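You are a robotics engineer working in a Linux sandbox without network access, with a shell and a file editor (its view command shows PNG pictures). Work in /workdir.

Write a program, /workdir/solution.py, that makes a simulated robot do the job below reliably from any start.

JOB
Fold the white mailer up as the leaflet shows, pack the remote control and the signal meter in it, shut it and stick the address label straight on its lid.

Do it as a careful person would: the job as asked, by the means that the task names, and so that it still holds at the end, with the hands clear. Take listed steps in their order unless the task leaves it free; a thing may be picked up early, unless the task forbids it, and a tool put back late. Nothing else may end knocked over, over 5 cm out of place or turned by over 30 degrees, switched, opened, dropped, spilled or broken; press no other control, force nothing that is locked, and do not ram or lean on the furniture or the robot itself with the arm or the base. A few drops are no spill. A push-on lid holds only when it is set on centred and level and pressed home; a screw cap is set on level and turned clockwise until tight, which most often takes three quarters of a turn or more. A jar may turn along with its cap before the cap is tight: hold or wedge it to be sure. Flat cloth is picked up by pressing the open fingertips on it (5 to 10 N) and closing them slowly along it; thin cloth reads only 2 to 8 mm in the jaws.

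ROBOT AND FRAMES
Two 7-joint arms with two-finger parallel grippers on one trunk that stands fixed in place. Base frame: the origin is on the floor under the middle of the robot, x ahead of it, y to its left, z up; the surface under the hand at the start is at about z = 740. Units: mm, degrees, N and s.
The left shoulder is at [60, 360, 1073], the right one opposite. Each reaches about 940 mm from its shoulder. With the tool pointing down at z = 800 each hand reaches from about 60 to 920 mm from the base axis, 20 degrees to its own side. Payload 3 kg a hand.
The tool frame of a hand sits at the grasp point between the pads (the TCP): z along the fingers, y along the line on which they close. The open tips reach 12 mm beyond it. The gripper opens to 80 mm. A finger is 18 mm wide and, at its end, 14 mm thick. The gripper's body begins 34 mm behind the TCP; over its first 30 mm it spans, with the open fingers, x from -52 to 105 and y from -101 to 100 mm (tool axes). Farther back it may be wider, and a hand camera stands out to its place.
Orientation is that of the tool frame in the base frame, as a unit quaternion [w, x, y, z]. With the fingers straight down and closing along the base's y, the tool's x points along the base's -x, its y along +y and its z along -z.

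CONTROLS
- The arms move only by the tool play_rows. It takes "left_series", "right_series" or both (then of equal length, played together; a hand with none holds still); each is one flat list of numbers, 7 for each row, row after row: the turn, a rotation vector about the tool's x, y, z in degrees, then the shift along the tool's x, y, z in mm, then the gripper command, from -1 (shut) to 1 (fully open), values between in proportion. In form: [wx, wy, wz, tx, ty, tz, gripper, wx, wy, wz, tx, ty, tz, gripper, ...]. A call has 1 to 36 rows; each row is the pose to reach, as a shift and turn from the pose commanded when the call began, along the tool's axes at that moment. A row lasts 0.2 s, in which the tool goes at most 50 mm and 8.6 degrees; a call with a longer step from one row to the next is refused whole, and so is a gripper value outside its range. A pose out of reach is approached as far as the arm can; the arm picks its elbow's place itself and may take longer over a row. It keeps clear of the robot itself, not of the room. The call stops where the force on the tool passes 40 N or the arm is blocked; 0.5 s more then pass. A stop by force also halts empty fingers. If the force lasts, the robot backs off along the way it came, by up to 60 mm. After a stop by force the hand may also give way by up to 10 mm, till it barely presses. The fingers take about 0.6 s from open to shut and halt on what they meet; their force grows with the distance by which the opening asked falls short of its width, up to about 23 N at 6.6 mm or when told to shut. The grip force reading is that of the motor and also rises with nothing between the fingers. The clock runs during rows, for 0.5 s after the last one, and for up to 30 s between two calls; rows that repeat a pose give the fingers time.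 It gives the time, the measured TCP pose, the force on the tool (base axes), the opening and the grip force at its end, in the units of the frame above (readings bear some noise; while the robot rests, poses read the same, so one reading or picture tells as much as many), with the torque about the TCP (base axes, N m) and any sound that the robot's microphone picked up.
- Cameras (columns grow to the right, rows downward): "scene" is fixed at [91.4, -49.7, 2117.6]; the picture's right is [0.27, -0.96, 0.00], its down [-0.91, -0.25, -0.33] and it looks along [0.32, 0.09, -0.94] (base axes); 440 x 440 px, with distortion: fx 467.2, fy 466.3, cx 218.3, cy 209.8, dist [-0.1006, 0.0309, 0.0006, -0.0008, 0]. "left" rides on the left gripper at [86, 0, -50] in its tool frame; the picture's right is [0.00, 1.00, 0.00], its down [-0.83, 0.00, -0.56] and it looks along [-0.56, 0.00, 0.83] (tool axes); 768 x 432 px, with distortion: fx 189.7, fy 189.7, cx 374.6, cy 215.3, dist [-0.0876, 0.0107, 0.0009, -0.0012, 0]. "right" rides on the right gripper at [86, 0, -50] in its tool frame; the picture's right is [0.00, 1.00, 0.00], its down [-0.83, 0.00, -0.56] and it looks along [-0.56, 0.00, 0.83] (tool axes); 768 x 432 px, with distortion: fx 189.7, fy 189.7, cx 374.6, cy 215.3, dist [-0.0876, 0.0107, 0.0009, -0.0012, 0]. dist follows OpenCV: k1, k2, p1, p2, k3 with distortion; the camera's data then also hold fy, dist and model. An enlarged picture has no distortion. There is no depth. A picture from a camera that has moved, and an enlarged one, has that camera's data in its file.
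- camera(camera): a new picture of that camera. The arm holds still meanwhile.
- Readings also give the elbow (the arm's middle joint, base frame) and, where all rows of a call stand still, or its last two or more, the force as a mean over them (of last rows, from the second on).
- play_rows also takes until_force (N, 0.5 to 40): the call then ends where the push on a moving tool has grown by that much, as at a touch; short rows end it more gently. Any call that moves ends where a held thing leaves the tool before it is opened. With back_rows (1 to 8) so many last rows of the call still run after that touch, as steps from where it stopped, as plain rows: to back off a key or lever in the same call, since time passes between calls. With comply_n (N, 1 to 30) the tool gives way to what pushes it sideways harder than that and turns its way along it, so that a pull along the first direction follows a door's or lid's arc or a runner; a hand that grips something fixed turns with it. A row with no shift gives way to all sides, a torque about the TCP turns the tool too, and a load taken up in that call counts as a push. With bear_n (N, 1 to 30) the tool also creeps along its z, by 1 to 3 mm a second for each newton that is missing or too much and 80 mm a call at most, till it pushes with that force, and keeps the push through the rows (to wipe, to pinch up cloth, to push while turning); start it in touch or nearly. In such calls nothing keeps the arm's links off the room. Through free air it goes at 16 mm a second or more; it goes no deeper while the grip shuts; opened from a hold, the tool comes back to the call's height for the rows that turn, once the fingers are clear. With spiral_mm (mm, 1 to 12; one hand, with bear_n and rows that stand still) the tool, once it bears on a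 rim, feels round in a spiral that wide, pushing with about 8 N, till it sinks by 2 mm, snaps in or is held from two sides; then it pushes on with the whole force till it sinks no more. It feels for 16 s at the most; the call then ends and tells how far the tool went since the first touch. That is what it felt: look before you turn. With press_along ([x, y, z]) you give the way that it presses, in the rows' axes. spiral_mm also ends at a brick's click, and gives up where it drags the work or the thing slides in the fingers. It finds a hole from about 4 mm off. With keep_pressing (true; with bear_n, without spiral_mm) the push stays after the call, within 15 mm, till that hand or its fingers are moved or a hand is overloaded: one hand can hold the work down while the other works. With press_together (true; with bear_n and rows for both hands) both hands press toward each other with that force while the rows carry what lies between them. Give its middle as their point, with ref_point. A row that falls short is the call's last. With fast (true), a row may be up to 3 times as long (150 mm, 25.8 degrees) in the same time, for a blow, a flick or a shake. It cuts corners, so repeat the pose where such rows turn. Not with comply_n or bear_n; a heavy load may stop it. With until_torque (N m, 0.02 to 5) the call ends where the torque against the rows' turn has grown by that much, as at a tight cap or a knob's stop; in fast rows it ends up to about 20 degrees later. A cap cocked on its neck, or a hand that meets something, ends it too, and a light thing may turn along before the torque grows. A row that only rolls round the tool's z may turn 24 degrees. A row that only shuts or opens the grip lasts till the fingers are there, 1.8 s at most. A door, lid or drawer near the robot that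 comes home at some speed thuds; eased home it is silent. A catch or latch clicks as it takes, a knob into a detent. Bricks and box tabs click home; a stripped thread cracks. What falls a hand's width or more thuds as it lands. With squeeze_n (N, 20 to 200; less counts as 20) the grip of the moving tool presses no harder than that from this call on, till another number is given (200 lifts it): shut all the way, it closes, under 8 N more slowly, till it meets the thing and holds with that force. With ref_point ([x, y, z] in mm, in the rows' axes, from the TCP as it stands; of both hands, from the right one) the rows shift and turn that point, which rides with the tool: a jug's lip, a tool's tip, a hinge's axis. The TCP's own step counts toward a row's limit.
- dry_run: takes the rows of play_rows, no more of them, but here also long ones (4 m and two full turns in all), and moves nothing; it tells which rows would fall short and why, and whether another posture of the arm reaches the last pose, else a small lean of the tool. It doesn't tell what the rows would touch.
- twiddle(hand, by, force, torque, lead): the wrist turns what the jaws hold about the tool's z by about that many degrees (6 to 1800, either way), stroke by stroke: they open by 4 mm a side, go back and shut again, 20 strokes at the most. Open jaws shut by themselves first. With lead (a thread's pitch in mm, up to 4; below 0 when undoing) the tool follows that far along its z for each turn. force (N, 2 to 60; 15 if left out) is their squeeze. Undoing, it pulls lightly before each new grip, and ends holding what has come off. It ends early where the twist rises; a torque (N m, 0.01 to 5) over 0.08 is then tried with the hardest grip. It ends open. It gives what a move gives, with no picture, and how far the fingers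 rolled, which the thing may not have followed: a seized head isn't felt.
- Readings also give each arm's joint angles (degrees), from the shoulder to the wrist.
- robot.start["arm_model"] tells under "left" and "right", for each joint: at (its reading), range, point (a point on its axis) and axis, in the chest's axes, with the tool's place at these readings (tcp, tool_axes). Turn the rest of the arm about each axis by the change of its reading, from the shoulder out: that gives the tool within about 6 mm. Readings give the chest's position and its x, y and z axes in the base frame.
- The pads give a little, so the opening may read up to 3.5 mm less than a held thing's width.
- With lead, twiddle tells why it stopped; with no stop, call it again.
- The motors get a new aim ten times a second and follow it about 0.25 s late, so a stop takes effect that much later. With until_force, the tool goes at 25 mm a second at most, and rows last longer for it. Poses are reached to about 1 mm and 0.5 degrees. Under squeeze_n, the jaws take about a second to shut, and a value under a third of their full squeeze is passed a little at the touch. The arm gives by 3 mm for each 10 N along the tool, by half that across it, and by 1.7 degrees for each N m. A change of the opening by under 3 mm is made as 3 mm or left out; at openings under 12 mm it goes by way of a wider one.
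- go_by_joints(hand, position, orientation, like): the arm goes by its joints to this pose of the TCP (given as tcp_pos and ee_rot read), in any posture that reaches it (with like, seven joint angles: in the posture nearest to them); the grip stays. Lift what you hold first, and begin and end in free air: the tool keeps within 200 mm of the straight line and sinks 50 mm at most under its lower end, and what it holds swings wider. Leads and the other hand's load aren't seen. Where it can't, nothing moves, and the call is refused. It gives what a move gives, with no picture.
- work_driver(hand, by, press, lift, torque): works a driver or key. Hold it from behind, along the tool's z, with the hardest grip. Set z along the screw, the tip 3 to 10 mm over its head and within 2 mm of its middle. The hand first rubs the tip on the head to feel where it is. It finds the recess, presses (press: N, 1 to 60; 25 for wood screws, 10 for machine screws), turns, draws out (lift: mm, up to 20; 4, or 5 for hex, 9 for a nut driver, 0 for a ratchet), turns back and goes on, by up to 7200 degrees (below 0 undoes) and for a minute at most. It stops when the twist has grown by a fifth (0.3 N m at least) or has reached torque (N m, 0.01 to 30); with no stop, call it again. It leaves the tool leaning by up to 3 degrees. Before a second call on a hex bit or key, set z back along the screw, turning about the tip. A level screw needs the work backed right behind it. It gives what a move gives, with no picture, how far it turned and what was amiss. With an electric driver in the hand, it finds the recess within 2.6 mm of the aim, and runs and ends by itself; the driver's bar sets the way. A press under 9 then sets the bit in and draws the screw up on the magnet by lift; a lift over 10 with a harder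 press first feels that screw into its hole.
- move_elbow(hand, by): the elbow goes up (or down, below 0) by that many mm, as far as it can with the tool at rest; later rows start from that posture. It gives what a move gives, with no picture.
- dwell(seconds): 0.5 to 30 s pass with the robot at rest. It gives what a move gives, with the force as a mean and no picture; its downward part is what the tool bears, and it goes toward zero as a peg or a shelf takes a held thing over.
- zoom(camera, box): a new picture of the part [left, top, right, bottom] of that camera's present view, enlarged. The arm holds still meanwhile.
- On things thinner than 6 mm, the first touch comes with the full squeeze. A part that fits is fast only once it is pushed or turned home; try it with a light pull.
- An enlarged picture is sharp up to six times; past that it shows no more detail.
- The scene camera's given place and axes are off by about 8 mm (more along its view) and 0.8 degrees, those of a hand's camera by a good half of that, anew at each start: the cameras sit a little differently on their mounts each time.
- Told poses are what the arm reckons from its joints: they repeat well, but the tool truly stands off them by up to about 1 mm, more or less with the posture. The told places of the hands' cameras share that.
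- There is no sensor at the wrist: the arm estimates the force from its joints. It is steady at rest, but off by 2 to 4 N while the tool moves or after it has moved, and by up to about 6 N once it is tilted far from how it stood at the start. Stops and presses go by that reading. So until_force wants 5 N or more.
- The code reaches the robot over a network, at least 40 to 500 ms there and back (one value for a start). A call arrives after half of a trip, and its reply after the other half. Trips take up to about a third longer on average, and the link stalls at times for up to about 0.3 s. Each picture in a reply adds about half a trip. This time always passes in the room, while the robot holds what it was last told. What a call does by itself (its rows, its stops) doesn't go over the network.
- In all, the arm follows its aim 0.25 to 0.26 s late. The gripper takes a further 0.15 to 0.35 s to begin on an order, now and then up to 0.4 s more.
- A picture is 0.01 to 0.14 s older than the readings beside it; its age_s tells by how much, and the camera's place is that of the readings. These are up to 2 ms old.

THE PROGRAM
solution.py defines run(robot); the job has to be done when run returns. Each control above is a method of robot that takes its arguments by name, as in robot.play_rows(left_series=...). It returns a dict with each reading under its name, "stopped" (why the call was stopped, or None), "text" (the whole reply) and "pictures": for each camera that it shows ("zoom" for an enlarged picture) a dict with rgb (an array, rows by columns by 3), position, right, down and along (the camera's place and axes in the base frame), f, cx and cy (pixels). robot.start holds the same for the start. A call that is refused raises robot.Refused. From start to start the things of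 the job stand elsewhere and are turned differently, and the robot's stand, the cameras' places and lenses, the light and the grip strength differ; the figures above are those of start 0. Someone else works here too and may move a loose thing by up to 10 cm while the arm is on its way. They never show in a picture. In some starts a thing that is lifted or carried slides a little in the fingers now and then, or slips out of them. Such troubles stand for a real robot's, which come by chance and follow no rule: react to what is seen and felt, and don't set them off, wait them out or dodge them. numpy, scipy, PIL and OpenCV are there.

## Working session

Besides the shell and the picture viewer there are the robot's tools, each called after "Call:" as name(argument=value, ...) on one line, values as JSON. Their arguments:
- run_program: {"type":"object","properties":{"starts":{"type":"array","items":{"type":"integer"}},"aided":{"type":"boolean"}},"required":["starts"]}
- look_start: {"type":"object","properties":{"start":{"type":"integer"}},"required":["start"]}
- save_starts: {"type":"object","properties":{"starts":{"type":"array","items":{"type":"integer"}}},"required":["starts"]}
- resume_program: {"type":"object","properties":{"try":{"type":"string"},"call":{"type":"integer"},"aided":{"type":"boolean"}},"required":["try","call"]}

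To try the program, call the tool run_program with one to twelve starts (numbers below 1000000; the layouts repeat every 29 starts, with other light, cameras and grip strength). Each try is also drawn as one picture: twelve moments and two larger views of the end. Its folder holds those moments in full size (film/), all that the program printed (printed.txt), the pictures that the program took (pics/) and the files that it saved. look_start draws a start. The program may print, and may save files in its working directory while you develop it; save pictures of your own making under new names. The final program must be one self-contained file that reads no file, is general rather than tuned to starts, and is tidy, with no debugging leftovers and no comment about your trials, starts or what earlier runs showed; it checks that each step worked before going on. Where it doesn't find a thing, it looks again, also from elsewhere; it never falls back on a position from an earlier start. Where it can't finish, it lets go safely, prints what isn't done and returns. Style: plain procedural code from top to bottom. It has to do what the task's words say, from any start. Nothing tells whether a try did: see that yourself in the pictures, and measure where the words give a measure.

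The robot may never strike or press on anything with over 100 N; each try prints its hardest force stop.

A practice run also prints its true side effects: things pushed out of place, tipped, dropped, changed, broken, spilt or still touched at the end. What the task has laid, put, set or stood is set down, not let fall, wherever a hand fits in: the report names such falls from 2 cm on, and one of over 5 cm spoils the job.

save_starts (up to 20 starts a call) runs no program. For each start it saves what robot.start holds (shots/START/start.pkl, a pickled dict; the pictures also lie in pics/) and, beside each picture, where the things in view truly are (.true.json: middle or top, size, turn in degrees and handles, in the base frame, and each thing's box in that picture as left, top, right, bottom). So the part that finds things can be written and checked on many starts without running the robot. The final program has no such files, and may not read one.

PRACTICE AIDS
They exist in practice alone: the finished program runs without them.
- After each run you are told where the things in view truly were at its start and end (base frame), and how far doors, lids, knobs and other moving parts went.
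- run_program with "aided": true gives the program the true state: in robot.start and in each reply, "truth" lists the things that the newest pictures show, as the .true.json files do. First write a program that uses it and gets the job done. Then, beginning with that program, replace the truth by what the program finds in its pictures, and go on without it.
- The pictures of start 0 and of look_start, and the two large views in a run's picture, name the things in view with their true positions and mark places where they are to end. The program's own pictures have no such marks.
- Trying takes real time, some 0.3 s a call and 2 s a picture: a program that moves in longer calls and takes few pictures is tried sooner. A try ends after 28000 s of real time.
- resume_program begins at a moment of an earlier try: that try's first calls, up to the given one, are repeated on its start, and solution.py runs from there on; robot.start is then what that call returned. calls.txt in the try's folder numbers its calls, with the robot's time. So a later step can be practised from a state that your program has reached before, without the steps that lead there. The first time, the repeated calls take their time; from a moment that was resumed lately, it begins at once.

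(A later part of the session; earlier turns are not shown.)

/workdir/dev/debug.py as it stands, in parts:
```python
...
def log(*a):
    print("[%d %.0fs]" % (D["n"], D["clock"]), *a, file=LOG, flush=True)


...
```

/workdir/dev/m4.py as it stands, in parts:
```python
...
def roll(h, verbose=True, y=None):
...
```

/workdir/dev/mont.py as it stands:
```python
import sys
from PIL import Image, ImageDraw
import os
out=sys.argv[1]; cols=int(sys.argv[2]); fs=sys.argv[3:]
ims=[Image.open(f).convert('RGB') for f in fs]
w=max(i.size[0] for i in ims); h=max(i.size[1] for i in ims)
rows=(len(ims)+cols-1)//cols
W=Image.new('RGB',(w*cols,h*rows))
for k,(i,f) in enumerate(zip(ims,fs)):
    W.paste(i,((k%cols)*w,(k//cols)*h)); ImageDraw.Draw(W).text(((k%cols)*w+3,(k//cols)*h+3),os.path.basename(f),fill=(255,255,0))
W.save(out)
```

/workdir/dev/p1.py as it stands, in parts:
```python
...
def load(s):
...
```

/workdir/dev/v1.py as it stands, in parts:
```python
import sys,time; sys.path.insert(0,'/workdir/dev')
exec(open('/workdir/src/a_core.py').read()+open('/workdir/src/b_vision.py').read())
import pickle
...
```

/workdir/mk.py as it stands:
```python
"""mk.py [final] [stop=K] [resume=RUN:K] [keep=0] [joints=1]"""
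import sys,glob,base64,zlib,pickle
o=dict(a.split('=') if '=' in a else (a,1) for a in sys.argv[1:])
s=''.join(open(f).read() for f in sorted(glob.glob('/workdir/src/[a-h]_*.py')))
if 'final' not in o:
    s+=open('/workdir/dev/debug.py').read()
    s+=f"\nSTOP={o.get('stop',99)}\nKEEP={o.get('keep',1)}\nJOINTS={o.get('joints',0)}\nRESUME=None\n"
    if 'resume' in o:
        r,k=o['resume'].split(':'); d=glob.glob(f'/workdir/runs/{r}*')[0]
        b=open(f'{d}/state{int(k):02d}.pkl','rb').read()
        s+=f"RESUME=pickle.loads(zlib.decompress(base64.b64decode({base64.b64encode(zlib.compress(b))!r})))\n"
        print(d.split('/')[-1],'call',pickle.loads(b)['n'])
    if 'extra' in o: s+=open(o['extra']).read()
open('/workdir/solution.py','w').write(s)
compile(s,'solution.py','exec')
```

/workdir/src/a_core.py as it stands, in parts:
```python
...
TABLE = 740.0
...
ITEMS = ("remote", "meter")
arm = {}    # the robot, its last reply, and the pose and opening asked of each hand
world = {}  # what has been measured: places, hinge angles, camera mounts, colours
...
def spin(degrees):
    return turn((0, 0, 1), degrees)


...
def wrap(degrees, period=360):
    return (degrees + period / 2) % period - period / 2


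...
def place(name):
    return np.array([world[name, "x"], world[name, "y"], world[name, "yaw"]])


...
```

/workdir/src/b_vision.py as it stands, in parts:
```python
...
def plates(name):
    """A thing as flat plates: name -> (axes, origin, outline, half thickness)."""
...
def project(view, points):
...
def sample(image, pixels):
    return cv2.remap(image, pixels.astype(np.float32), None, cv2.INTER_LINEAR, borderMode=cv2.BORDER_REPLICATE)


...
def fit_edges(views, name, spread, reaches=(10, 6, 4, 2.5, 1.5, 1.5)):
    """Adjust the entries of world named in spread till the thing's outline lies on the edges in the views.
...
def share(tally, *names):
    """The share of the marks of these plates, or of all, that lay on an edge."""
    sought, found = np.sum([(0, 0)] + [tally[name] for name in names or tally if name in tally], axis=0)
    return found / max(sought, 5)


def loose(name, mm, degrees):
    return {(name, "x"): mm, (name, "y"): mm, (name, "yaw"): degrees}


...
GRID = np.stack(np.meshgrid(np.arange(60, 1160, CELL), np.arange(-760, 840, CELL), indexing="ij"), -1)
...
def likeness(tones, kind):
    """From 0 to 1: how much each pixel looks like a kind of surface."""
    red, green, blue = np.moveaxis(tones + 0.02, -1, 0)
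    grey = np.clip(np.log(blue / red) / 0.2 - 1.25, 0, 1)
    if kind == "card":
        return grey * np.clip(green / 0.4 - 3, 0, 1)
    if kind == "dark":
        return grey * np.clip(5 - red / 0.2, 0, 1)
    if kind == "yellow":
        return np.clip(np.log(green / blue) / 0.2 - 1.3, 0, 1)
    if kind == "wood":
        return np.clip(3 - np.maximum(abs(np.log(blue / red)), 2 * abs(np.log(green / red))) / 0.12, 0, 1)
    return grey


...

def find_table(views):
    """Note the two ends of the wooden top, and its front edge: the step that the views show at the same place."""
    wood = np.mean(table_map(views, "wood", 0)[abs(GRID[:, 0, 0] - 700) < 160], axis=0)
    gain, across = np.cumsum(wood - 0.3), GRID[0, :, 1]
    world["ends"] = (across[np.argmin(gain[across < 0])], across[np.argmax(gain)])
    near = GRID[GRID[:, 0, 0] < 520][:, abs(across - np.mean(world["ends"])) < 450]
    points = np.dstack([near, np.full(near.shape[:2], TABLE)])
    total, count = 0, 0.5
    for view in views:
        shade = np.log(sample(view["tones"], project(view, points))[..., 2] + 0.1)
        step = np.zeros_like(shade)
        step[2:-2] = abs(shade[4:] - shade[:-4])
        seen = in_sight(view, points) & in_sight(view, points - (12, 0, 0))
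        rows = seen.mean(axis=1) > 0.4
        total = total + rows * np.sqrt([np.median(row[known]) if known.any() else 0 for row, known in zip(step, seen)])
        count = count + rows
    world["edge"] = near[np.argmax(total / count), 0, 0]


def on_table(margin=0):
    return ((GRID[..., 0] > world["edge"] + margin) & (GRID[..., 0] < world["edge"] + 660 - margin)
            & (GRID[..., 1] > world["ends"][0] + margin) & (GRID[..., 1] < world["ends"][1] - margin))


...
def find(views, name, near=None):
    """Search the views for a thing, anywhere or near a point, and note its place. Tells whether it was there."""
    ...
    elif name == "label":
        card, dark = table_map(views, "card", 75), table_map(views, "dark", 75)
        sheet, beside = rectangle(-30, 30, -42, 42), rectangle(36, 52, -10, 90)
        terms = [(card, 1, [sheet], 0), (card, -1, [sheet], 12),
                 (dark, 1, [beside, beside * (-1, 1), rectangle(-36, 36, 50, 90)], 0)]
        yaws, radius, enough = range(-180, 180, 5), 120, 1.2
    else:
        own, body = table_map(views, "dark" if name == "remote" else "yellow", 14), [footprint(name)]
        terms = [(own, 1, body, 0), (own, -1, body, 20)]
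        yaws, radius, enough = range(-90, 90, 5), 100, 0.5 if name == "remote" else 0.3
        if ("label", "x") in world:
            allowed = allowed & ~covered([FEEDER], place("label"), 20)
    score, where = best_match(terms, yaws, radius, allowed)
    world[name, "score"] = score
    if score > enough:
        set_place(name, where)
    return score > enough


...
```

```bash
cd /workdir && python dev/mont.py /tmp/a.png 2 runs/076_start20/pics/002_left.png runs/076_start20/pics/003_right.png runs/076_start0/pics/002_left.png runs/076_start0/pics/003_right.png runs/076_start1/pics/002_left.png runs/076_start1/pics/003_right.png
```

```text
(no output)
```

View /tmp/a.png

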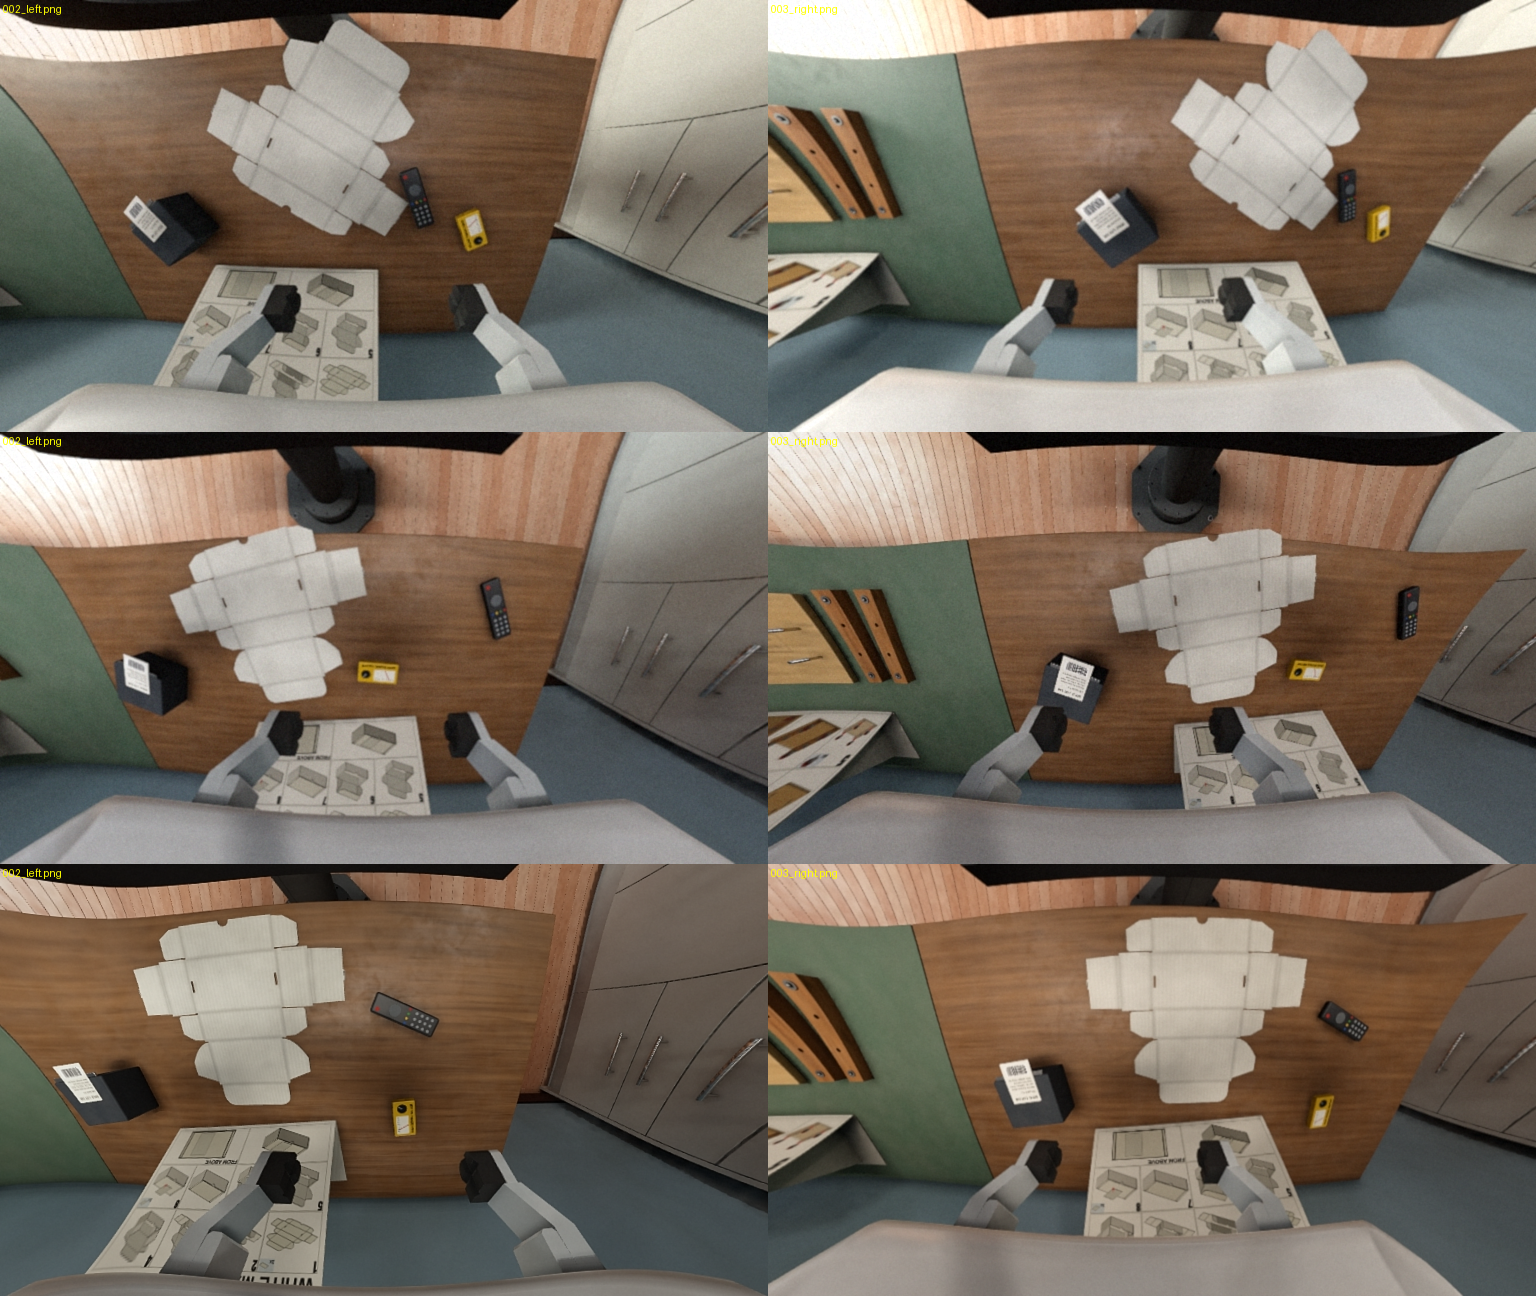

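```bash
cd /workdir && cat > dev/off.py <<'EOF'
import sys,time,glob,pickle
exec(compile(''.join(open(f).read() for f in sorted(glob.glob('/workdir/src/[a-h]_*.py'))),'sol','exec'))
np.set_printoptions(precision=1,suppress=True,linewidth=200)
THING = {"box": "white mailer", "remote": "remote control", "meter": "signal meter", "label": "address label"}
def rdir(r): return glob.glob(f'/workdir/runs/{r}')[0] if glob.glob(f'/workdir/runs/{r}') else glob.glob(f'/workdir/runs/{r}*')[0]
def loadv(r,n,setworld=True):
    d=pickle.load(open(f'{rdir(r)}/v{n:03d}.pkl','rb'))
    if setworld: world.clear(); world.update(d['world']); arm['reply']=d['reply']
    v=d['view']; v['tones']=(v['rgb']/d['world'][v['hand'],'wood']).astype(np.float32); v['truth']=d['truth']
    return v
def loads(r,k):
    d=pickle.load(open(f'{rdir(r)}/state{k:02d}.pkl','rb')); world.clear(); world.update(d['world']); arm.update(d['arm']); return d
def err(name,T):
    t=T[THING[name]]; d=(place(name)[:2]-t['centre'][:2])@spin(t['yaw'])[:2,:2]
    return np.r_[d,wrap(world[name,'yaw']-t['yaw'],360 if name in('box','label') else 180)]
def draw(v,name,img=None,col=(255,0,0)):
    img=np.ascontiguousarray(v['rgb']).copy() if img is None else img
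    for axes,origin,outline,half in plates(name).values():
        P=origin+outline@axes[:,:2].T
        Q=np.vstack([np.linspace(a,b,6) for a,b in zip(P,np.roll(P,-1,0))])
        cv2.polylines(img,[np.int32(project(v,Q)*16)],True,col,1,cv2.LINE_AA,4)
    return img
def sheet(imgs,path,cols=2,h=430):
    imgs=[cv2.resize(i,(int(i.shape[1]*h/i.shape[0]),h),interpolation=cv2.INTER_AREA) for i in imgs]; w=max(i.shape[1] for i in imgs)
    imgs=[np.pad(i,((0,0),(0,w-i.shape[1]),(0,0))) for i in imgs]; imgs+=[imgs[0]*0]*(-len(imgs)%cols)
    cv2.imwrite(path,np.vstack([np.hstack(imgs[k:k+cols]) for k in range(0,len(imgs),cols)])[...,::-1])
EOF
python - <<'EOF'
p='/workdir/src/b_vision.py'; s=open(p).read()
a=s.index("def find_table(views):"); b=s.index("def on_table")
s=s[:a]+'''def find_table(views):
    """Note the two ends of the wooden top, and its front edge, where its shade gives way to that of the floor."""
    wood = np.mean(table_map(views, "wood", 0)[abs(GRID[:, 0, 0] - 700) < 160], axis=0)
    gain, across = np.cumsum(wood - 0.3), GRID[0, :, 1]
    world["ends"] = (across[np.argmin(gain[across < 0])], across[np.argmax(gain)])
    near = (GRID[:, 0, 0] < 520)[:, None] & (abs(across - np.mean(world["ends"])) < 450)
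    bare = near * (1 - table_map(views, "card", 0))
    same = np.sum(table_map(views, "table", 0) * bare, axis=1) / (bare.sum(axis=1) + 1e-6)
    world["edge"] = GRID[np.argmin(np.cumsum(same - 0.5)[near.any(axis=1)]), 0, 0]


'''+s[b:]
s=s.replace('''    return grey


def table_map''','''    if kind == "table":
        return np.clip(3 - abs(np.log(red)) / 0.2, 0, 1)
    return grey


def table_map''')
s=s.replace('''        terms = [(own, 1, body, 0), (own, -1, body, 20)]
        yaws, radius, enough = range(-90, 90, 5), 100, 0.5 if name == "remote" else 0.3
''','''        terms = [(own, 1, body, 0), (own, -1, body, 20), (table_map(views, "wood", 14), -0.5, body, 0)]
        yaws, radius, enough = range(-90, 90, 5), 100, 0.4 if name == "remote" else 0.25
''')
open(p,'w').write(s)
EOF
cat > /tmp/t1.py <<'EOF'
exec(open('/workdir/dev/off.py').read())
for r in sorted(glob.glob('/workdir/runs/076*')):
    r=r.split('/')[-1]
    V=[loadv(r,2),loadv(r,3)]; T=V[1]['truth']; loads(r,1)
    find_table(V); print(r,world['edge'],world['leaflet','x']-world['edge'],np.array(world['ends'])-world['leaflet','y'])
    for n in ITEMS:
        print('  ',n,find(V,n),'%.2f'%world[n,'score'],err(n,T),end=' '); t=fit_edges(V,n,loose(n,10,8)); print('%.2f'%share(t),err(n,T))
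EOF
python /tmp/t1.py
```

```text
076_start0 276.0 500.0 [-660.  536.]
   remote True 0.65 [-1.   4.9 -5. ] 0.30 [-1.   2.4 -1.6]
   meter True 0.51 [ 2.3 -3.9 -1. ] 0.75 [ 0.2  2.7 -1.7]
076_start1 244.0 448.0 [-548.  644.]
   remote True 0.60 [ 6.7 -0.5  2. ] 0.56 [ 0.3 -0.4  0. ]
   meter True 0.49 [ 7.  -0.7 -1. ] 0.60 [-1.3 -1.7  0.5]
076_start13 244.0 484.0 [-648.  544.]
   remote True 0.70 [ 1.7  2.6 -2. ] 0.67 [-0.2  1.5 -0.4]
   meter True 0.54 [ 3.  -1.1  1. ] 0.71 [0.8 0.5 0.3]
076_start20 244.0 464.0 [-560.  632.]
   remote True 0.74 [ 5.2  2.3 -1. ] 0.59 [ 0.4  1.2 -0.1]
   meter True 0.44 [-6.6 -4.7  5. ] 0.71 [-1.2 -0.3 -0.5]
```

```bash
cd /workdir && cat > /tmp/t1.py <<'EOF'
exec(open('/workdir/dev/off.py').read())
I=[]
for r in sorted(glob.glob('/workdir/runs/076*')):
    r=r.split('/')[-1]
    V=[loadv(r,2),loadv(r,3)]; T=V[1]['truth']; loads(r,1)
    P=np.dstack([GRID,np.full(GRID.shape[:2],TABLE)])
    for v in V: I.append(sample(v['rgb'],project(v,P))[:150][::-1,::-1])
    across=GRID[0,:,1]
    for v in V:
        t=sample(v['tones'],project(v,P))[:, abs(across-np.mean(world['ends']))<450]
        print(r,' '.join('%d:%.1f'%(GRID[k,0,0],np.median(t[k,:,0])) for k in range(30,80,2)))
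sheet(I,'/tmp/a.png',2,250)
EOF
python /tmp/t1.py
```

```text
076_start0 180:0.1 188:0.1 196:0.2 204:1.6 212:1.7 220:1.7 228:1.7 236:1.6 244:1.6 252:1.6 260:1.6 268:1.6 276:1.6 284:1.6 292:1.6 300:1.6 308:1.6 316:1.6 324:1.6 332:1.7 340:1.7 348:1.2 356:1.3 364:1.3 372:1.3
076_start0 180:0.1 188:0.1 196:0.1 204:1.6 212:1.6 220:1.6 228:1.6 236:1.5 244:1.5 252:1.5 260:1.5 268:1.5 276:1.5 284:1.5 292:1.5 300:1.5 308:1.5 316:1.5 324:1.5 332:1.5 340:1.5 348:1.2 356:1.2 364:1.3 372:1.3
076_start1 180:0.2 188:0.2 196:0.2 204:1.6 212:1.7 220:1.8 228:1.7 236:1.8 244:1.7 252:1.2 260:1.2 268:1.3 276:1.3 284:1.3 292:1.3 300:1.3 308:1.4 316:1.4 324:1.4 332:1.5 340:1.5 348:1.4 356:1.5 364:1.6 372:1.6
076_start1 180:0.2 188:0.2 196:0.2 204:1.6 212:1.6 220:1.6 228:1.6 236:1.6 244:1.5 252:1.2 260:1.3 268:1.3 276:1.4 284:1.4 292:1.4 300:1.4 308:1.5 316:1.4 324:1.5 332:1.6 340:1.6 348:1.6 356:1.6 364:1.7 372:1.7
076_start13 180:0.1 188:0.1 196:0.1 204:1.8 212:1.8 220:1.8 228:1.8 236:1.8 244:1.8 252:1.2 260:1.2 268:1.2 276:1.2 284:1.3 292:1.2 300:1.2 308:1.2 316:1.3 324:1.2 332:1.2 340:1.3 348:1.3 356:1.4 364:1.4 372:1.4
076_start13 180:0.1 188:0.1 196:0.1 204:1.7 212:1.7 220:1.7 228:1.7 236:1.7 244:1.6 252:1.1 260:1.2 268:1.2 276:1.2 284:1.2 292:1.2 300:1.2 308:1.2 316:1.2 324:1.2 332:1.3 340:1.3 348:1.3 356:1.5 364:1.5 372:1.4
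076_start20 180:0.1 188:0.1 196:0.1 204:2.1 212:2.1 220:2.1 228:2.1 236:2.1 244:2.0 252:1.2 260:1.3 268:1.3 276:1.3 284:1.4 292:1.3 300:1.3 308:1.4 316:1.4 324:1.5 332:1.5 340:1.5 348:1.5 356:1.6 364:1.6 372:1.6
076_start20 180:0.1 188:0.1 196:0.3 204:2.0 212:2.0 220:2.0 228:2.0 236:1.9 244:1.8 252:1.1 260:1.1 268:1.2 276:1.2 284:1.2 292:1.2 300:1.1 308:1.2 316:1.2 324:1.3 332:1.3 340:1.4 348:1.3 356:1.5 364:1.5 372:1.5
```

View /tmp/a.png

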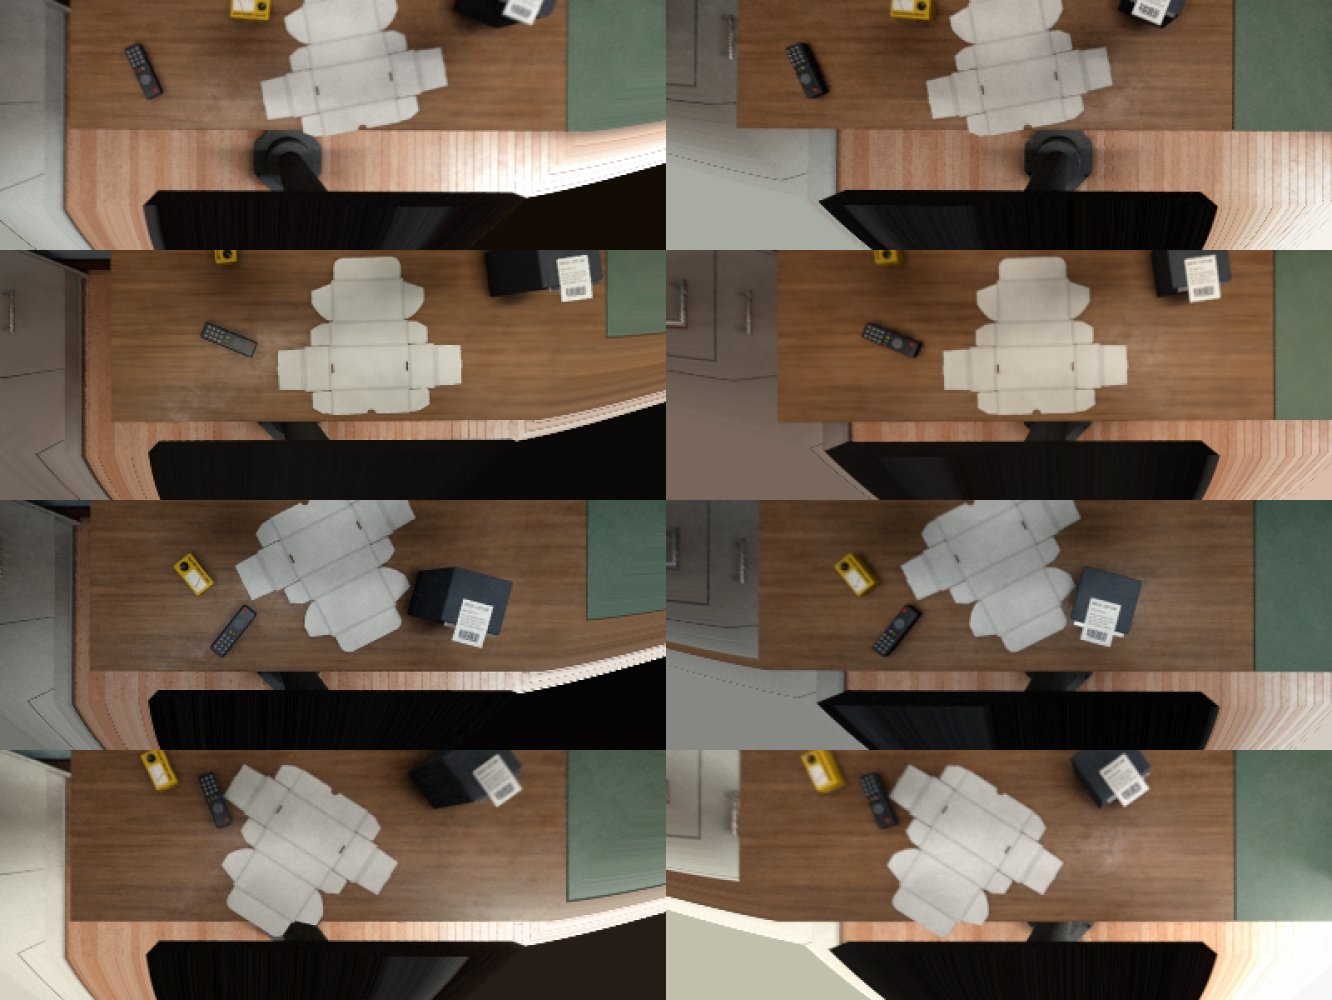

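```bash
cd /workdir && python dev/mont.py /tmp/a.png 3 runs/076_start20/pics/000_scene.png runs/076_start0/pics/000_scene.png runs/076_start1/film/$(ls runs/076_start1/film | head -1)
```

```text
(no output)
```

View /tmp/a.png

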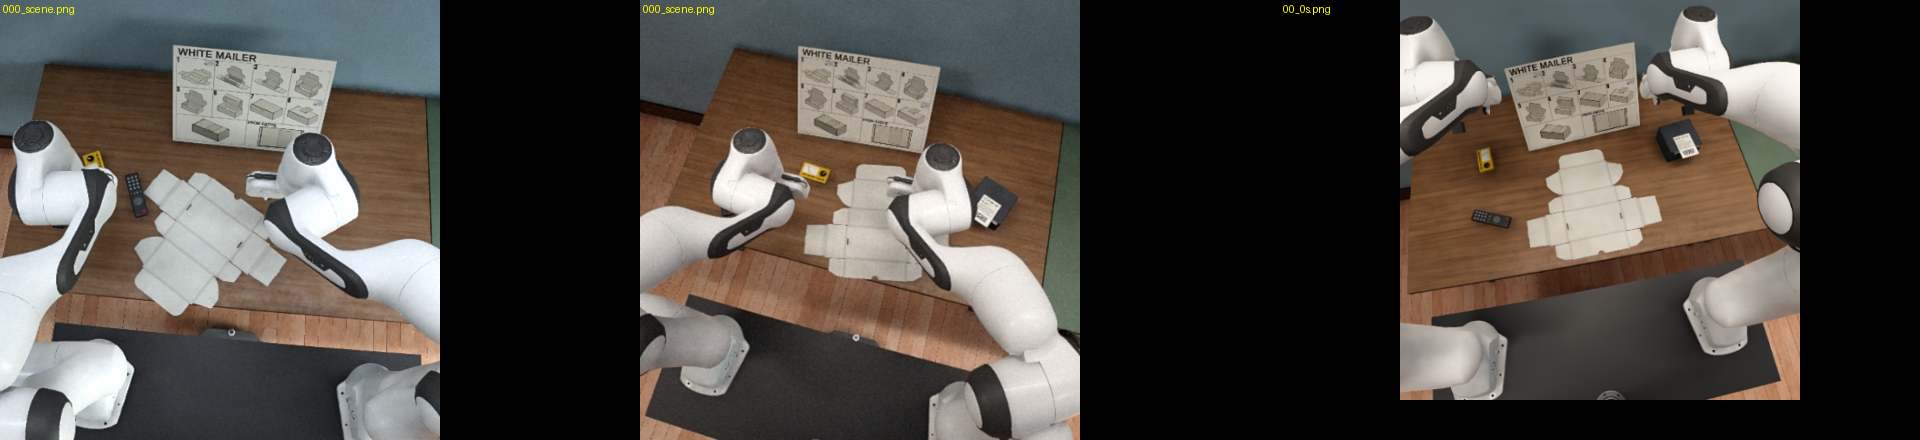

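```bash
cd /workdir && python - <<'EOF'
p='/workdir/src/b_vision.py'; s=open(p).read()
a=s.index("def find_table(views):"); b=s.index("def on_table")
s=s[:a]+'''def find_table(views):
    """Note the two ends of the wooden top, and its front edge, where it gives way to the lighter floor."""
    wood = np.mean(table_map(views, "wood", 0)[abs(GRID[:, 0, 0] - 700) < 160], axis=0)
    gain, across = np.cumsum(wood - 0.3), GRID[0, :, 1]
    world["ends"] = (across[np.argmin(gain[across < 0])], across[np.argmax(gain)])
    shade = table_map(views, "shade", 0)[GRID[:, 0, 0] < 480][:, abs(across - np.mean(world["ends"])) < 520]
    world["edge"] = GRID[np.argmax(np.median(shade[:-4] - shade[4:], axis=1)) + 2, 0, 0]


'''+s[b:]
s=s.replace('''    if kind == "table":
        return np.clip(3 - abs(np.log(red)) / 0.2, 0, 1)
''','''    if kind == "shade":
        return np.clip(green / 4, 0, 1)
''')
open(p,'w').write(s)
EOF
cat > /tmp/t1.py <<'EOF'
exec(open('/workdir/dev/off.py').read())
for r in sorted(glob.glob('/workdir/runs/076*')):
    r=r.split('/')[-1]
    V=[loadv(r,2),loadv(r,3)]; T=V[1]['truth']; loads(r,1)
    find_table(V); print(r,world['edge'],world['leaflet','x']-world['edge'],np.array(world['ends'])-world['leaflet','y'])
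EOF
python /tmp/t1.py; python mk.py
```

```text
076_start0 164.0 612.0 [-660.  536.]
076_start1 172.0 520.0 [-548.  644.]
076_start13 172.0 556.0 [-648.  544.]
076_start20 168.0 540.0 [-560.  632.]
```

Call:
run_program(starts=[1], aided=true)

```text
start 1: the program ran to its end; ended at 173 s after 97 calls; force stops 0; side effects: none; picture: runs/077_start1/film.png
truly, at the start (base frame, mm): white mailer middle [376.0, -50.0, 741.0], turned -88.0 degrees; remote control middle [443.0, 286.0, 748.0], turned -112.0 degrees; white mailer inside top [380.0, -50.0, 743.0], turned -88.0 degrees; signal meter middle [667.0, 296.0, 748.0], turned -174.0 degrees; address label middle [560.0, -399.0, 815.0], turned -82.0 degrees; label feeder middle [601.0, -393.0, 777.0], turned -82.0 degrees; white mailer right lid wing middle [540.0, -151.0, 741.0], turned to 0.0 degrees (shut 90.0, open 0.0); white mailer right back ear middle [459.0, -162.0, 741.0], turned to 0.0 degrees (shut 90.0, open 0.0); leaflet middle [790.0, -65.0, 873.0], turned -85.0 degrees; white mailer right inner wall middle [381.0, -240.0, 741.0], turned to -0.0 degrees (shut 90.0, open 0.0); white mailer right wall top middle [380.0, -208.0, 741.0], turned to -0.0 degrees (shut 90.0, open 0.0); white mailer left lid wing middle [534.0, 61.0, 741.0], turned to 0.0 degrees (shut 90.0, open 0.0); white mailer right outer wall middle [380.0, -175.0, 741.0], turned to -0.0 degrees (shut 90.0, open 0.0); white mailer tuck flap middle [612.0, -43.0, 741.0], turned to -0.0 degrees (shut 90.0, open 0.0); white mailer lid middle [537.0, -45.0, 741.0], turned to -0.0 degrees (shut 90.0, open 0.0); white mailer left back ear middle [453.0, 67.0, 741.0], turned to 0.0 degrees (shut 90.0,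 open 0.0)
truly, at the end (base frame, mm): white mailer middle [376.0, -50.0, 741.0], turned -88.0 degrees; remote control middle [443.0, 286.0, 748.0], turned -112.0 degrees; white mailer inside top [380.0, -50.0, 743.0], turned -88.0 degrees; signal meter middle [667.0, 296.0, 748.0], turned -174.0 degrees; address label middle [560.0, -399.0, 815.0], turned -82.0 degrees; white mailer right back ear middle [459.0, -162.0, 741.0], turned to 0.0 degrees (shut 90.0, open 0.0); white mailer left back ear middle [453.0, 67.0, 741.0], turned to 0.0 degrees (shut 90.0, open 0.0); white mailer left lid wing middle [534.0, 61.0, 741.0], turned to 0.0 degrees (shut 90.0, open 0.0); white mailer right lid wing middle [540.0, -151.0, 741.0], turned to 0.0 degrees (shut 90.0, open 0.0); white mailer right outer wall middle [380.0, -175.0, 741.0], turned to -0.0 degrees (shut 90.0, open 0.0); white mailer right wall top middle [380.0, -208.0, 741.0], turned to -0.0 degrees (shut 90.0, open 0.0); white mailer left outer wall middle [373.0, 76.0, 741.0], turned to -0.0 degrees (shut 90.0, open 0.0); white mailer left wall top middle [372.0, 109.0, 741.0], turned to -0.0 degrees (shut 90.0, open 0.0); white mailer right inner wall middle [381.0, -240.0, 741.0], turned to -0.0 degrees (shut 90.0, open 0.0); white mailer left inner wall middle [371.0, 141.0, 741.0], turned to -0.0 degrees (shut 90.0, open 0.0); white mailer back wall middle [457.0, -48.0, 741.0], turned to -0.0 degrees (shut 90.0, open 0.0)
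truly, parts that move: white mailer right lid wing turns from 90 (shut) to 0 (open) degrees: 0 at the start, 0 to 0 on the way, 0 at the end; white mailer right back ear turns from 90 (shut) to 0 (open) degrees: 0 at the start, 0 to 0 on the way, 0 at the end; white mailer right inner wall turns from 90 (shut) to 0 (open) degrees: -0 at the start, -0 to -0 on the way, -0 at the end; white mailer right wall top turns from 90 (shut) to 0 (open) degrees: -0 at the start, -0 to -0 on the way, -0 at the end; white mailer left lid wing turns from 90 (shut) to 0 (open) degrees: 0 at the start, 0 to 0 on the way, 0 at the end; white mailer right outer wall turns from 90 (shut) to 0 (open) degrees: -0 at the start, -0 to -0 on the way, -0 at the end; white mailer tuck flap turns from 90 (shut) to 0 (open) degrees: -0 at the start, -0 to -0 on the way, -0 at the end; white mailer lid turns from 90 (shut) to 0 (open) degrees: -0 at the start, -0 to -0 on the way, -0 at the end
Trouble: the right hand fell short of its aim
Trouble: the right hand fell short of its aim
Trouble: the right hand fell short of its aim
Trouble: the right hand fell short of its aim
Trouble: the right hand fell short of its aim
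Trouble: the right hand fell short of its aim
Trouble: the right hand fell short of its aim
Trouble: the mailer could not be brought to a free place
Not done: folding the mailer, packing it, shutting it, labelling it
step 1 calls 97 t 172.6
```

```bash
cd /workdir && sed -i 's/shade = table_map(views, "shade", 0)\[GRID\[:, 0, 0\] < 480\]\[:, abs(across - np.mean(world\["ends"\])) < 520\]/ahead = (GRID[:, 0, 0] > 200) \& (GRID[:, 0, 0] < 480)\n    shade = table_map(views, "shade", 0)[ahead][:, abs(across - np.mean(world["ends"])) < 520]/; s/world\["edge"\] = GRID\[np.argmax(np.median(shade\[:-4\] - shade\[4:\], axis=1)) + 2, 0, 0\]/world["edge"] = GRID[ahead][np.argmax(np.median(shade[:-4] - shade[4:], axis=1)) + 2, 0, 0]/' src/b_vision.py && python /tmp/t1.py; sed -n '30,50p' runs/077_start1/log.txt | cut -c1-260
```

```text
076_start0 340.0 436.0 [-660.  536.]
076_start1 244.0 448.0 [-548.  644.]
076_start13 240.0 488.0 [-648.  544.]
076_start20 244.0 464.0 [-560.  632.]
[18 22s] #### step 1 raising the front wall
[18 22s] == work_place cpu 0.2 flaps [376.5 -49.4 -88.3] -> [321   0 -90]
[19 30s] go_b slide_blank:875>bring_hands:615 | r [156.7 -74.9 170. ] F[-0.4 -1.6 -0.8] w80.0 q[ 54 -35 -29 174 -26  40 -43]  
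[20 33s] go_b slide_blank:875>bring_hands:615 | l [-157.5   75.5  170. ] F[1.3 0.3 2.3] w80.0 q[ 18  -1  15 144   0  36 -56]  
[21 35s] play slide_blank:875>bring_hands:616 | l [-157.6   74.8  169.9] F[-0.1 -0.9  1.4] w0.0 | r [157.2 -74.8 169.9] F[-1.5 -1.6  0.8] w0.0  
[22 36s] play make_ready:934>slide_blank:876 | l [-157.2   74.8   39.9] F[-0.6  0.2  1.3] w0.0 | r [157.8 -74.6  58.1] F[-0.5 -1.4  0. ] w0.0  
[22 36s] TROUBLE the right hand fell short of its aim  make_ready:934 slide_blank:876 move:151
[23 38s] play recover:1753>recover:1552 | l [-157.2   74.8   41.9] F[1.  0.5 2.1] w10.0 | r [157.5 -74.8  59.6] F[-0.9 -1.  -0.4] w10.0  
[24 40s] play recover:1753>recover:1553 | l [-157.    74.9  187.5] F[ 0.6 -0.4  1.1] w10.0 | r [157.4 -74.9 187.5] F[-0.5 -1.1 -1.4] w10.0  
[25 43s] go_b look:629>bring_hands:615 | l [-127.   111.   247.9] F[ 0.9 -0.6  1.7] w10.0 q[ 16   6  14 121   7  67  28]  
[26 45s] go_b look:629>bring_hands:615 | r [133.2 103.3 247.6] F[-0.1 -0.8 -0.5] w10.0 q[ 25  -2  -4 129   6  66  18]  
[27 47s] play look:629>bring_hands:616 | l [-126.7  111.3  248. ] F[-0.1 -1.   0.9] w80.0 | r [133.1 103.4 247.6] F[-0.6 -0.9 -0.2] w80.0  
[28 47s] zoom look:641>close_view:580 {'camera': 'left', 'box': [148, 23, 452, 285]}
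[29 47s] zoom look:641>close_view:580 {'camera': 'right', 'box': [295, 32, 589, 283]}
[29 47s] == look cpu 0.3 [376.2 -49.  -88.3] share 0.91 box err uv[-1.   0.2] yaw -0.3 (age 0) 
[29 47s] == work_place cpu 0.2 flaps [376.2 -49.  -88.3] -> [321   0 -90]
[30 50s] go_b slide_blank:875>bring_hands:615 | r [157.6 -75.  169.9] F[-1.3 -0.6 -0.3] w80.0 q[ 53 -35 -29 174 -26  40 -43]  
[31 53s] go_b slide_blank:875>bring_hands:615 | l [-157.2   75.3  169.5] F[0.3 1.2 1.8] w80.0 q[ 16  -1  17 145   0  36 -56]  
[32 55s] play slide_blank:875>bring_hands:616 | l [-157.3   75.6  169.6] F[0.4 1.  1.6] w0.0 | r [157.6 -74.8 170. ] F[-0.9 -0.4 -0.4] w0.0  
[33 57s] play make_ready:934>slide_blank:876 | l [-157.5   74.1   39.7] F[ 0.3 -1.   2.2] w0.0 | r [156.9 -74.6  57.7] F[-1.4 -1.4 -0.6] w0.0  
[33 57s] TROUBLE the right hand fell short of its aim  make_ready:934 slide_blank:876 move:151
```

```bash
cd /workdir && grep -n "^def " dev/f1b.py dev/m*.py; ls dev; grep -l "slide\|drag" runs/*/solution.py | head -20
```

```text
dev/f1b.py:2:def refit(tag=""):
dev/f1b.py:16:def setframe(x, y, yaw):
dev/f1b.py:19:def overview():
dev/f1b.py:23:def shift(x, y, yaw):
dev/f1b.py:32:def pair_fold(flaps, hold=6):
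dev/f1b.py:50:def pinch_pose(hv, hz, a, r, cam, u, w):
dev/f1b.py:55:def zfold():
dev/m1.py:2:def leaning(cam_az, lean):
dev/m1.py:5:def low(u, v, z, R, w, y=0):
dev/m1.py:10:def flapper(hu, hv, az, cam_az, lean=0):
dev/m1.py:15:def hold(h, u, v, R, against=(0, 0), w=80, n=30, z=3):
dev/m1.py:24:def first_lift(h, pl, L, az, top=50):
dev/m1.py:34:def sweep(h, pl, L, top, r, hold_s=6):
dev/m1.py:44:def ends():
dev/m1.py:54:def tuck_and_wings():
dev/m2.py:2:def posture(h, pose):
dev/m2.py:10:def zfold(x):
dev/m2.py:20:def zfold2():
dev/m3.py:5:def az(h, a):
dev/m3.py:9:def ear_pose(h, back, phi, w=0, z=31, rho=38):
dev/m3.py:15:def ear_push(h, back, phi, z=26, rho=35):
dev/m3.py:20:def ears(h, top=160):
dev/m4.py:2:def abc(h):
dev/m4.py:5:def heard(): return [v for k, v in S["last"].items() if "sound" in k or "hear" in k]
dev/m4.py:7:def roll(h, verbose=True, y=None):
dev/m4.py:36:def click(h):
dev/m5.py:2:def pack(name, width, tipz, roll):
dev/m5.py:16:def lid_ang():
dev/m5.py:20:def shut():
dev/m5.py:46:def astride(psi, tau, gap=0, up=0, r1=80, r2=27, u=0):
dev/m5.py:53:def tuck_in():
dev/m6.py:2:def peek(cam, point, half=60):
dev/m6.py:13:def lab():
dev/m7.py:2:def joints_to(h, pose, like):
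dev/m7.py:7:def label_tool(beta, delta, flip):
c1.py
debug.py
e1.py
e10.py
e2.py
e3.py
e4.py
e5.py
e6.py
e7.py
e8.py
e9.py
f1.py
f1b.py
f2.py
f2b.py
fake.py
k1.py
kin.py
layouts.pkl
lib0.py
m1.py
m2.py
m3.py
m4.py
m5.py
m6.py
m7.py
mont.py
off.py
ortho.py
p1.py
p2.py
t.py
t1.py
t2.py
t3.py
v1.py
v2.py
vis0.py
runs/026_start2/solution.py
runs/043_start1/solution.py
runs/044_start1/solution.py
runs/045_start1/solution.py
runs/046_start1/solution.py
runs/047_start1/solution.py
runs/048_start1/solution.py
runs/049_start1/solution.py
runs/050_start1/solution.py
runs/051_start1/solution.py
runs/052_start1/solution.py
runs/053_start1/solution.py
runs/054_start1/solution.py
runs/055_start1/solution.py
runs/056_start1/solution.py
runs/057_start1/solution.py
runs/058_start1/solution.py
runs/059_start1/solution.py
runs/060_start1/solution.py
runs/061_start1/solution.py
```

```bash
cd /workdir && sed -n 19,32p dev/f1b.py; sed -n 44,80p dev/m1.py; sed -n 8,20p dev/m2.py; grep -n -B3 -A22 "def run" runs/026_start2/solution.py | head -70; cat runs/026_start2/printed.txt | head -30
```

```text
def overview():
    move(left=[at(-190, 40, 230, tool(180), 0)], right=[at(190, 40, 230, tool(0), 0)])
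    S["robot"].camera(camera="right"); S["last"] = S["robot"].dwell(seconds=0.5); refit("seen")

def shift(x, y, yaw):
    def both(d, z): return dict(left=[at(-149.2 - d, 66.8 + d, z, tool(180), 0)], right=[at(149.2 + d, -66.8 - d, z, tool(0), 0)])
    move(**both(8, 60)); move(**both(8, 6)); move(**both(8, 0.8), mm=4); move(**both(0, 0.8), mm=4)
    a = np.array([*S["O"][:2], S["yaw"]]); b = np.array([x, y, yaw]); L, R = [], []
    for t in np.linspace(0, 1, 9)[1:]:
        setframe(*(a + (b - a) * t)); w = both(0, 0.8); L += w["left"]; R += w["right"]
    move(left=L, right=R, mm=15, deg=4)
    move(**both(5, 0.8), mm=4); move(**both(5, 40)); refit("shifted")

def pair_fold(flaps, hold=6):
def ends():
    RL, RR = leaning(180, 22), leaning(0, 22)
    move(left=[low(-150, 0, 100, RL, 0), low(-24, -133, 70, RL, 0)], right=[low(150, 0, 100, RR, 80), low(24, 30, 40, RR, 80)])
    hold("right", 24, 30, RR, (0, 5))
    pl = flapper(-24, -51.5, -90, 180, 22)
    first_lift("left", pl, 59, -90)
    liftoff("right", 20); hold("right", 24, 125, RR, (0, 5))
    sweep("left", pl, 59, 159, 44)
    liftoff("right", 30)

def tuck_and_wings():
    RL, RR = leaning(180, 22), leaning(0, 22)
    move(left=[low(-24, -100, 110, RL, 80), low(-24, 90, 110, RL, 80), low(-24, 90, 40, RL, 80)], right=[low(24, 285, 70, RR, 0)]); refit("")
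    hold("left", -24, 90, RL, (0, -5))
    pl = flapper(24, 210.1, 90, 0, 22)
    first_lift("right", pl, 52.4, 90)
    sweep("right", pl, 52.4, 115, 38)
    liftoff("left", 90); refit("")
    move(left=[at(-180, 170, 110, tool(-90), 0)], right=[at(180, 170, 110, tool(-90), 0)])
    pair_fold({"left": (flapper(-84.5, 170, 180, -90), 48.5, 152, 27), "right": (flapper(84.5, 170, 0, -90), 48.5, 152, 27)})
    S["cmd"][h] = (p, R)

def zfold(x):
    def wing(th, lid, w=0, n=4):
        p = np.array([51.5, 1.5]) + 59 * cs(th) + 26 * cs(lid) + n * cs(lid + 90)
        return at(84.5, *p, leaning(270, lid), w)
    RH = leaning(270, 24)
    move(left=[at(-170, 100, 140, tool(270), 80)], right=[wing(0, 0, 30, 90)])
    go("right", wing(0, 0, 30), mm=20); go("right", *[wing(0, 0)] * 4)
    setframe(x, -20, -90); go("right", wing(0, 0), mm=15); ang("dragged")
    zfold2()

def zfold2():
145-def pose():
146-    T = truth(); m = T["white mailer"]; c = np.array(m["centre"]); 
147-    return S["B"].T @ (c - S["O"]), m["yaw"]
148:def run(robot):
149-    begin(robot)
150-    frame_from_truth()
151-    R = tool(90)
152-    move(left=[at(-200, -135, 200, tool(180), 80)], right=[at(100, 45, 200, tool(0), 80), at(0, 20, 150, R, 80)])
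153-    robot.camera(camera="right")
154-    go("right", at(0, 20, 8, R, 80)); print("free", F("right"))
155-    for z in (0.5, -3):
156-        go("right", at(0, 20, z, R, 80), mm=3); print(z, "F", F("right"), pose())
157-        go("right", at(-40, 20, z, R, 80), mm=8); print(" drag -40", F("right"), tip("right"), pose())
158-        go("right", at(-40, 20, z, tool(120), 80), deg=6); print(" turn 30", F("right"), S["last"]["right_wrist_torque"], pose())
159-        go("right", at(0, 20, z, R, 80), deg=6, mm=8); print(" back", F("right"), pose())
160-    go("right", at(0, 20, -6, R, 80), mm=3)
161-    frame_from_truth()
162-    pl = flapper(0, -51.5, -90, 180)
163-    go("left", pl(90, 100), pl(75, 12)); go("left", pl(66, 0.8), mm=4)
164-    for s in (59, 56, 53, 50, 47, 44):
165-        go("left", pl(s, 0.8), mm=3); a = F("left"), pose()[0][1], tip("left")[1] + 53 + 51.5
166-        robot.dwell(seconds=3); print(s, a[0], "%.1f %.1f" % a[1:], "then %.1f" % pose()[0][1], F("right"))
frame [526. 139. 741.] -88.49256424122504
free [-2.5 -1.9 -0.8]
0.5 F [-1.2 -1.9  5.6] (array([0., 0., 1.]), -89.0)
 drag -40 [0.1 1.4 0.8] [-39.8  20.2   3.1] (array([-19. ,   1.5,   1. ]), -89.0)
 turn 30 [-2.7 -0.2  6.2] [-0.26, -0.03, -0.3] (array([-16.9,   2.4,   1. ]), -84.0)
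 back [-1.7  0.8  5.1] (array([ 2.9, -4.1,  1. ]), -88.0)
-3 F [ 1.7 -2.9 12.3] (array([ 2.9, -4.1,  1. ]), -88.0)
 drag -40 [ 3.4  0.3 11.6] [-39.8  21.    3. ] (array([-22.1,  -2.4,   1. ]), -89.0)
 turn 30 [-0.9  0.5 10.8] [-0.39, 0.1, -0.27] (array([-19. ,  -1.5,   1. ]), -82.0)
 back [-5.4  1.2 10.6] (array([  1.7, -11. ,   1. ]), -88.0)
frame [515. 137. 741.] -88.0
NOTE {'left hand out of reach, approached as far as the arm can': 'row 5 (row 5: the arm would meet the other arm; short by 25.0 mm and 0.0 degrees)'}
```

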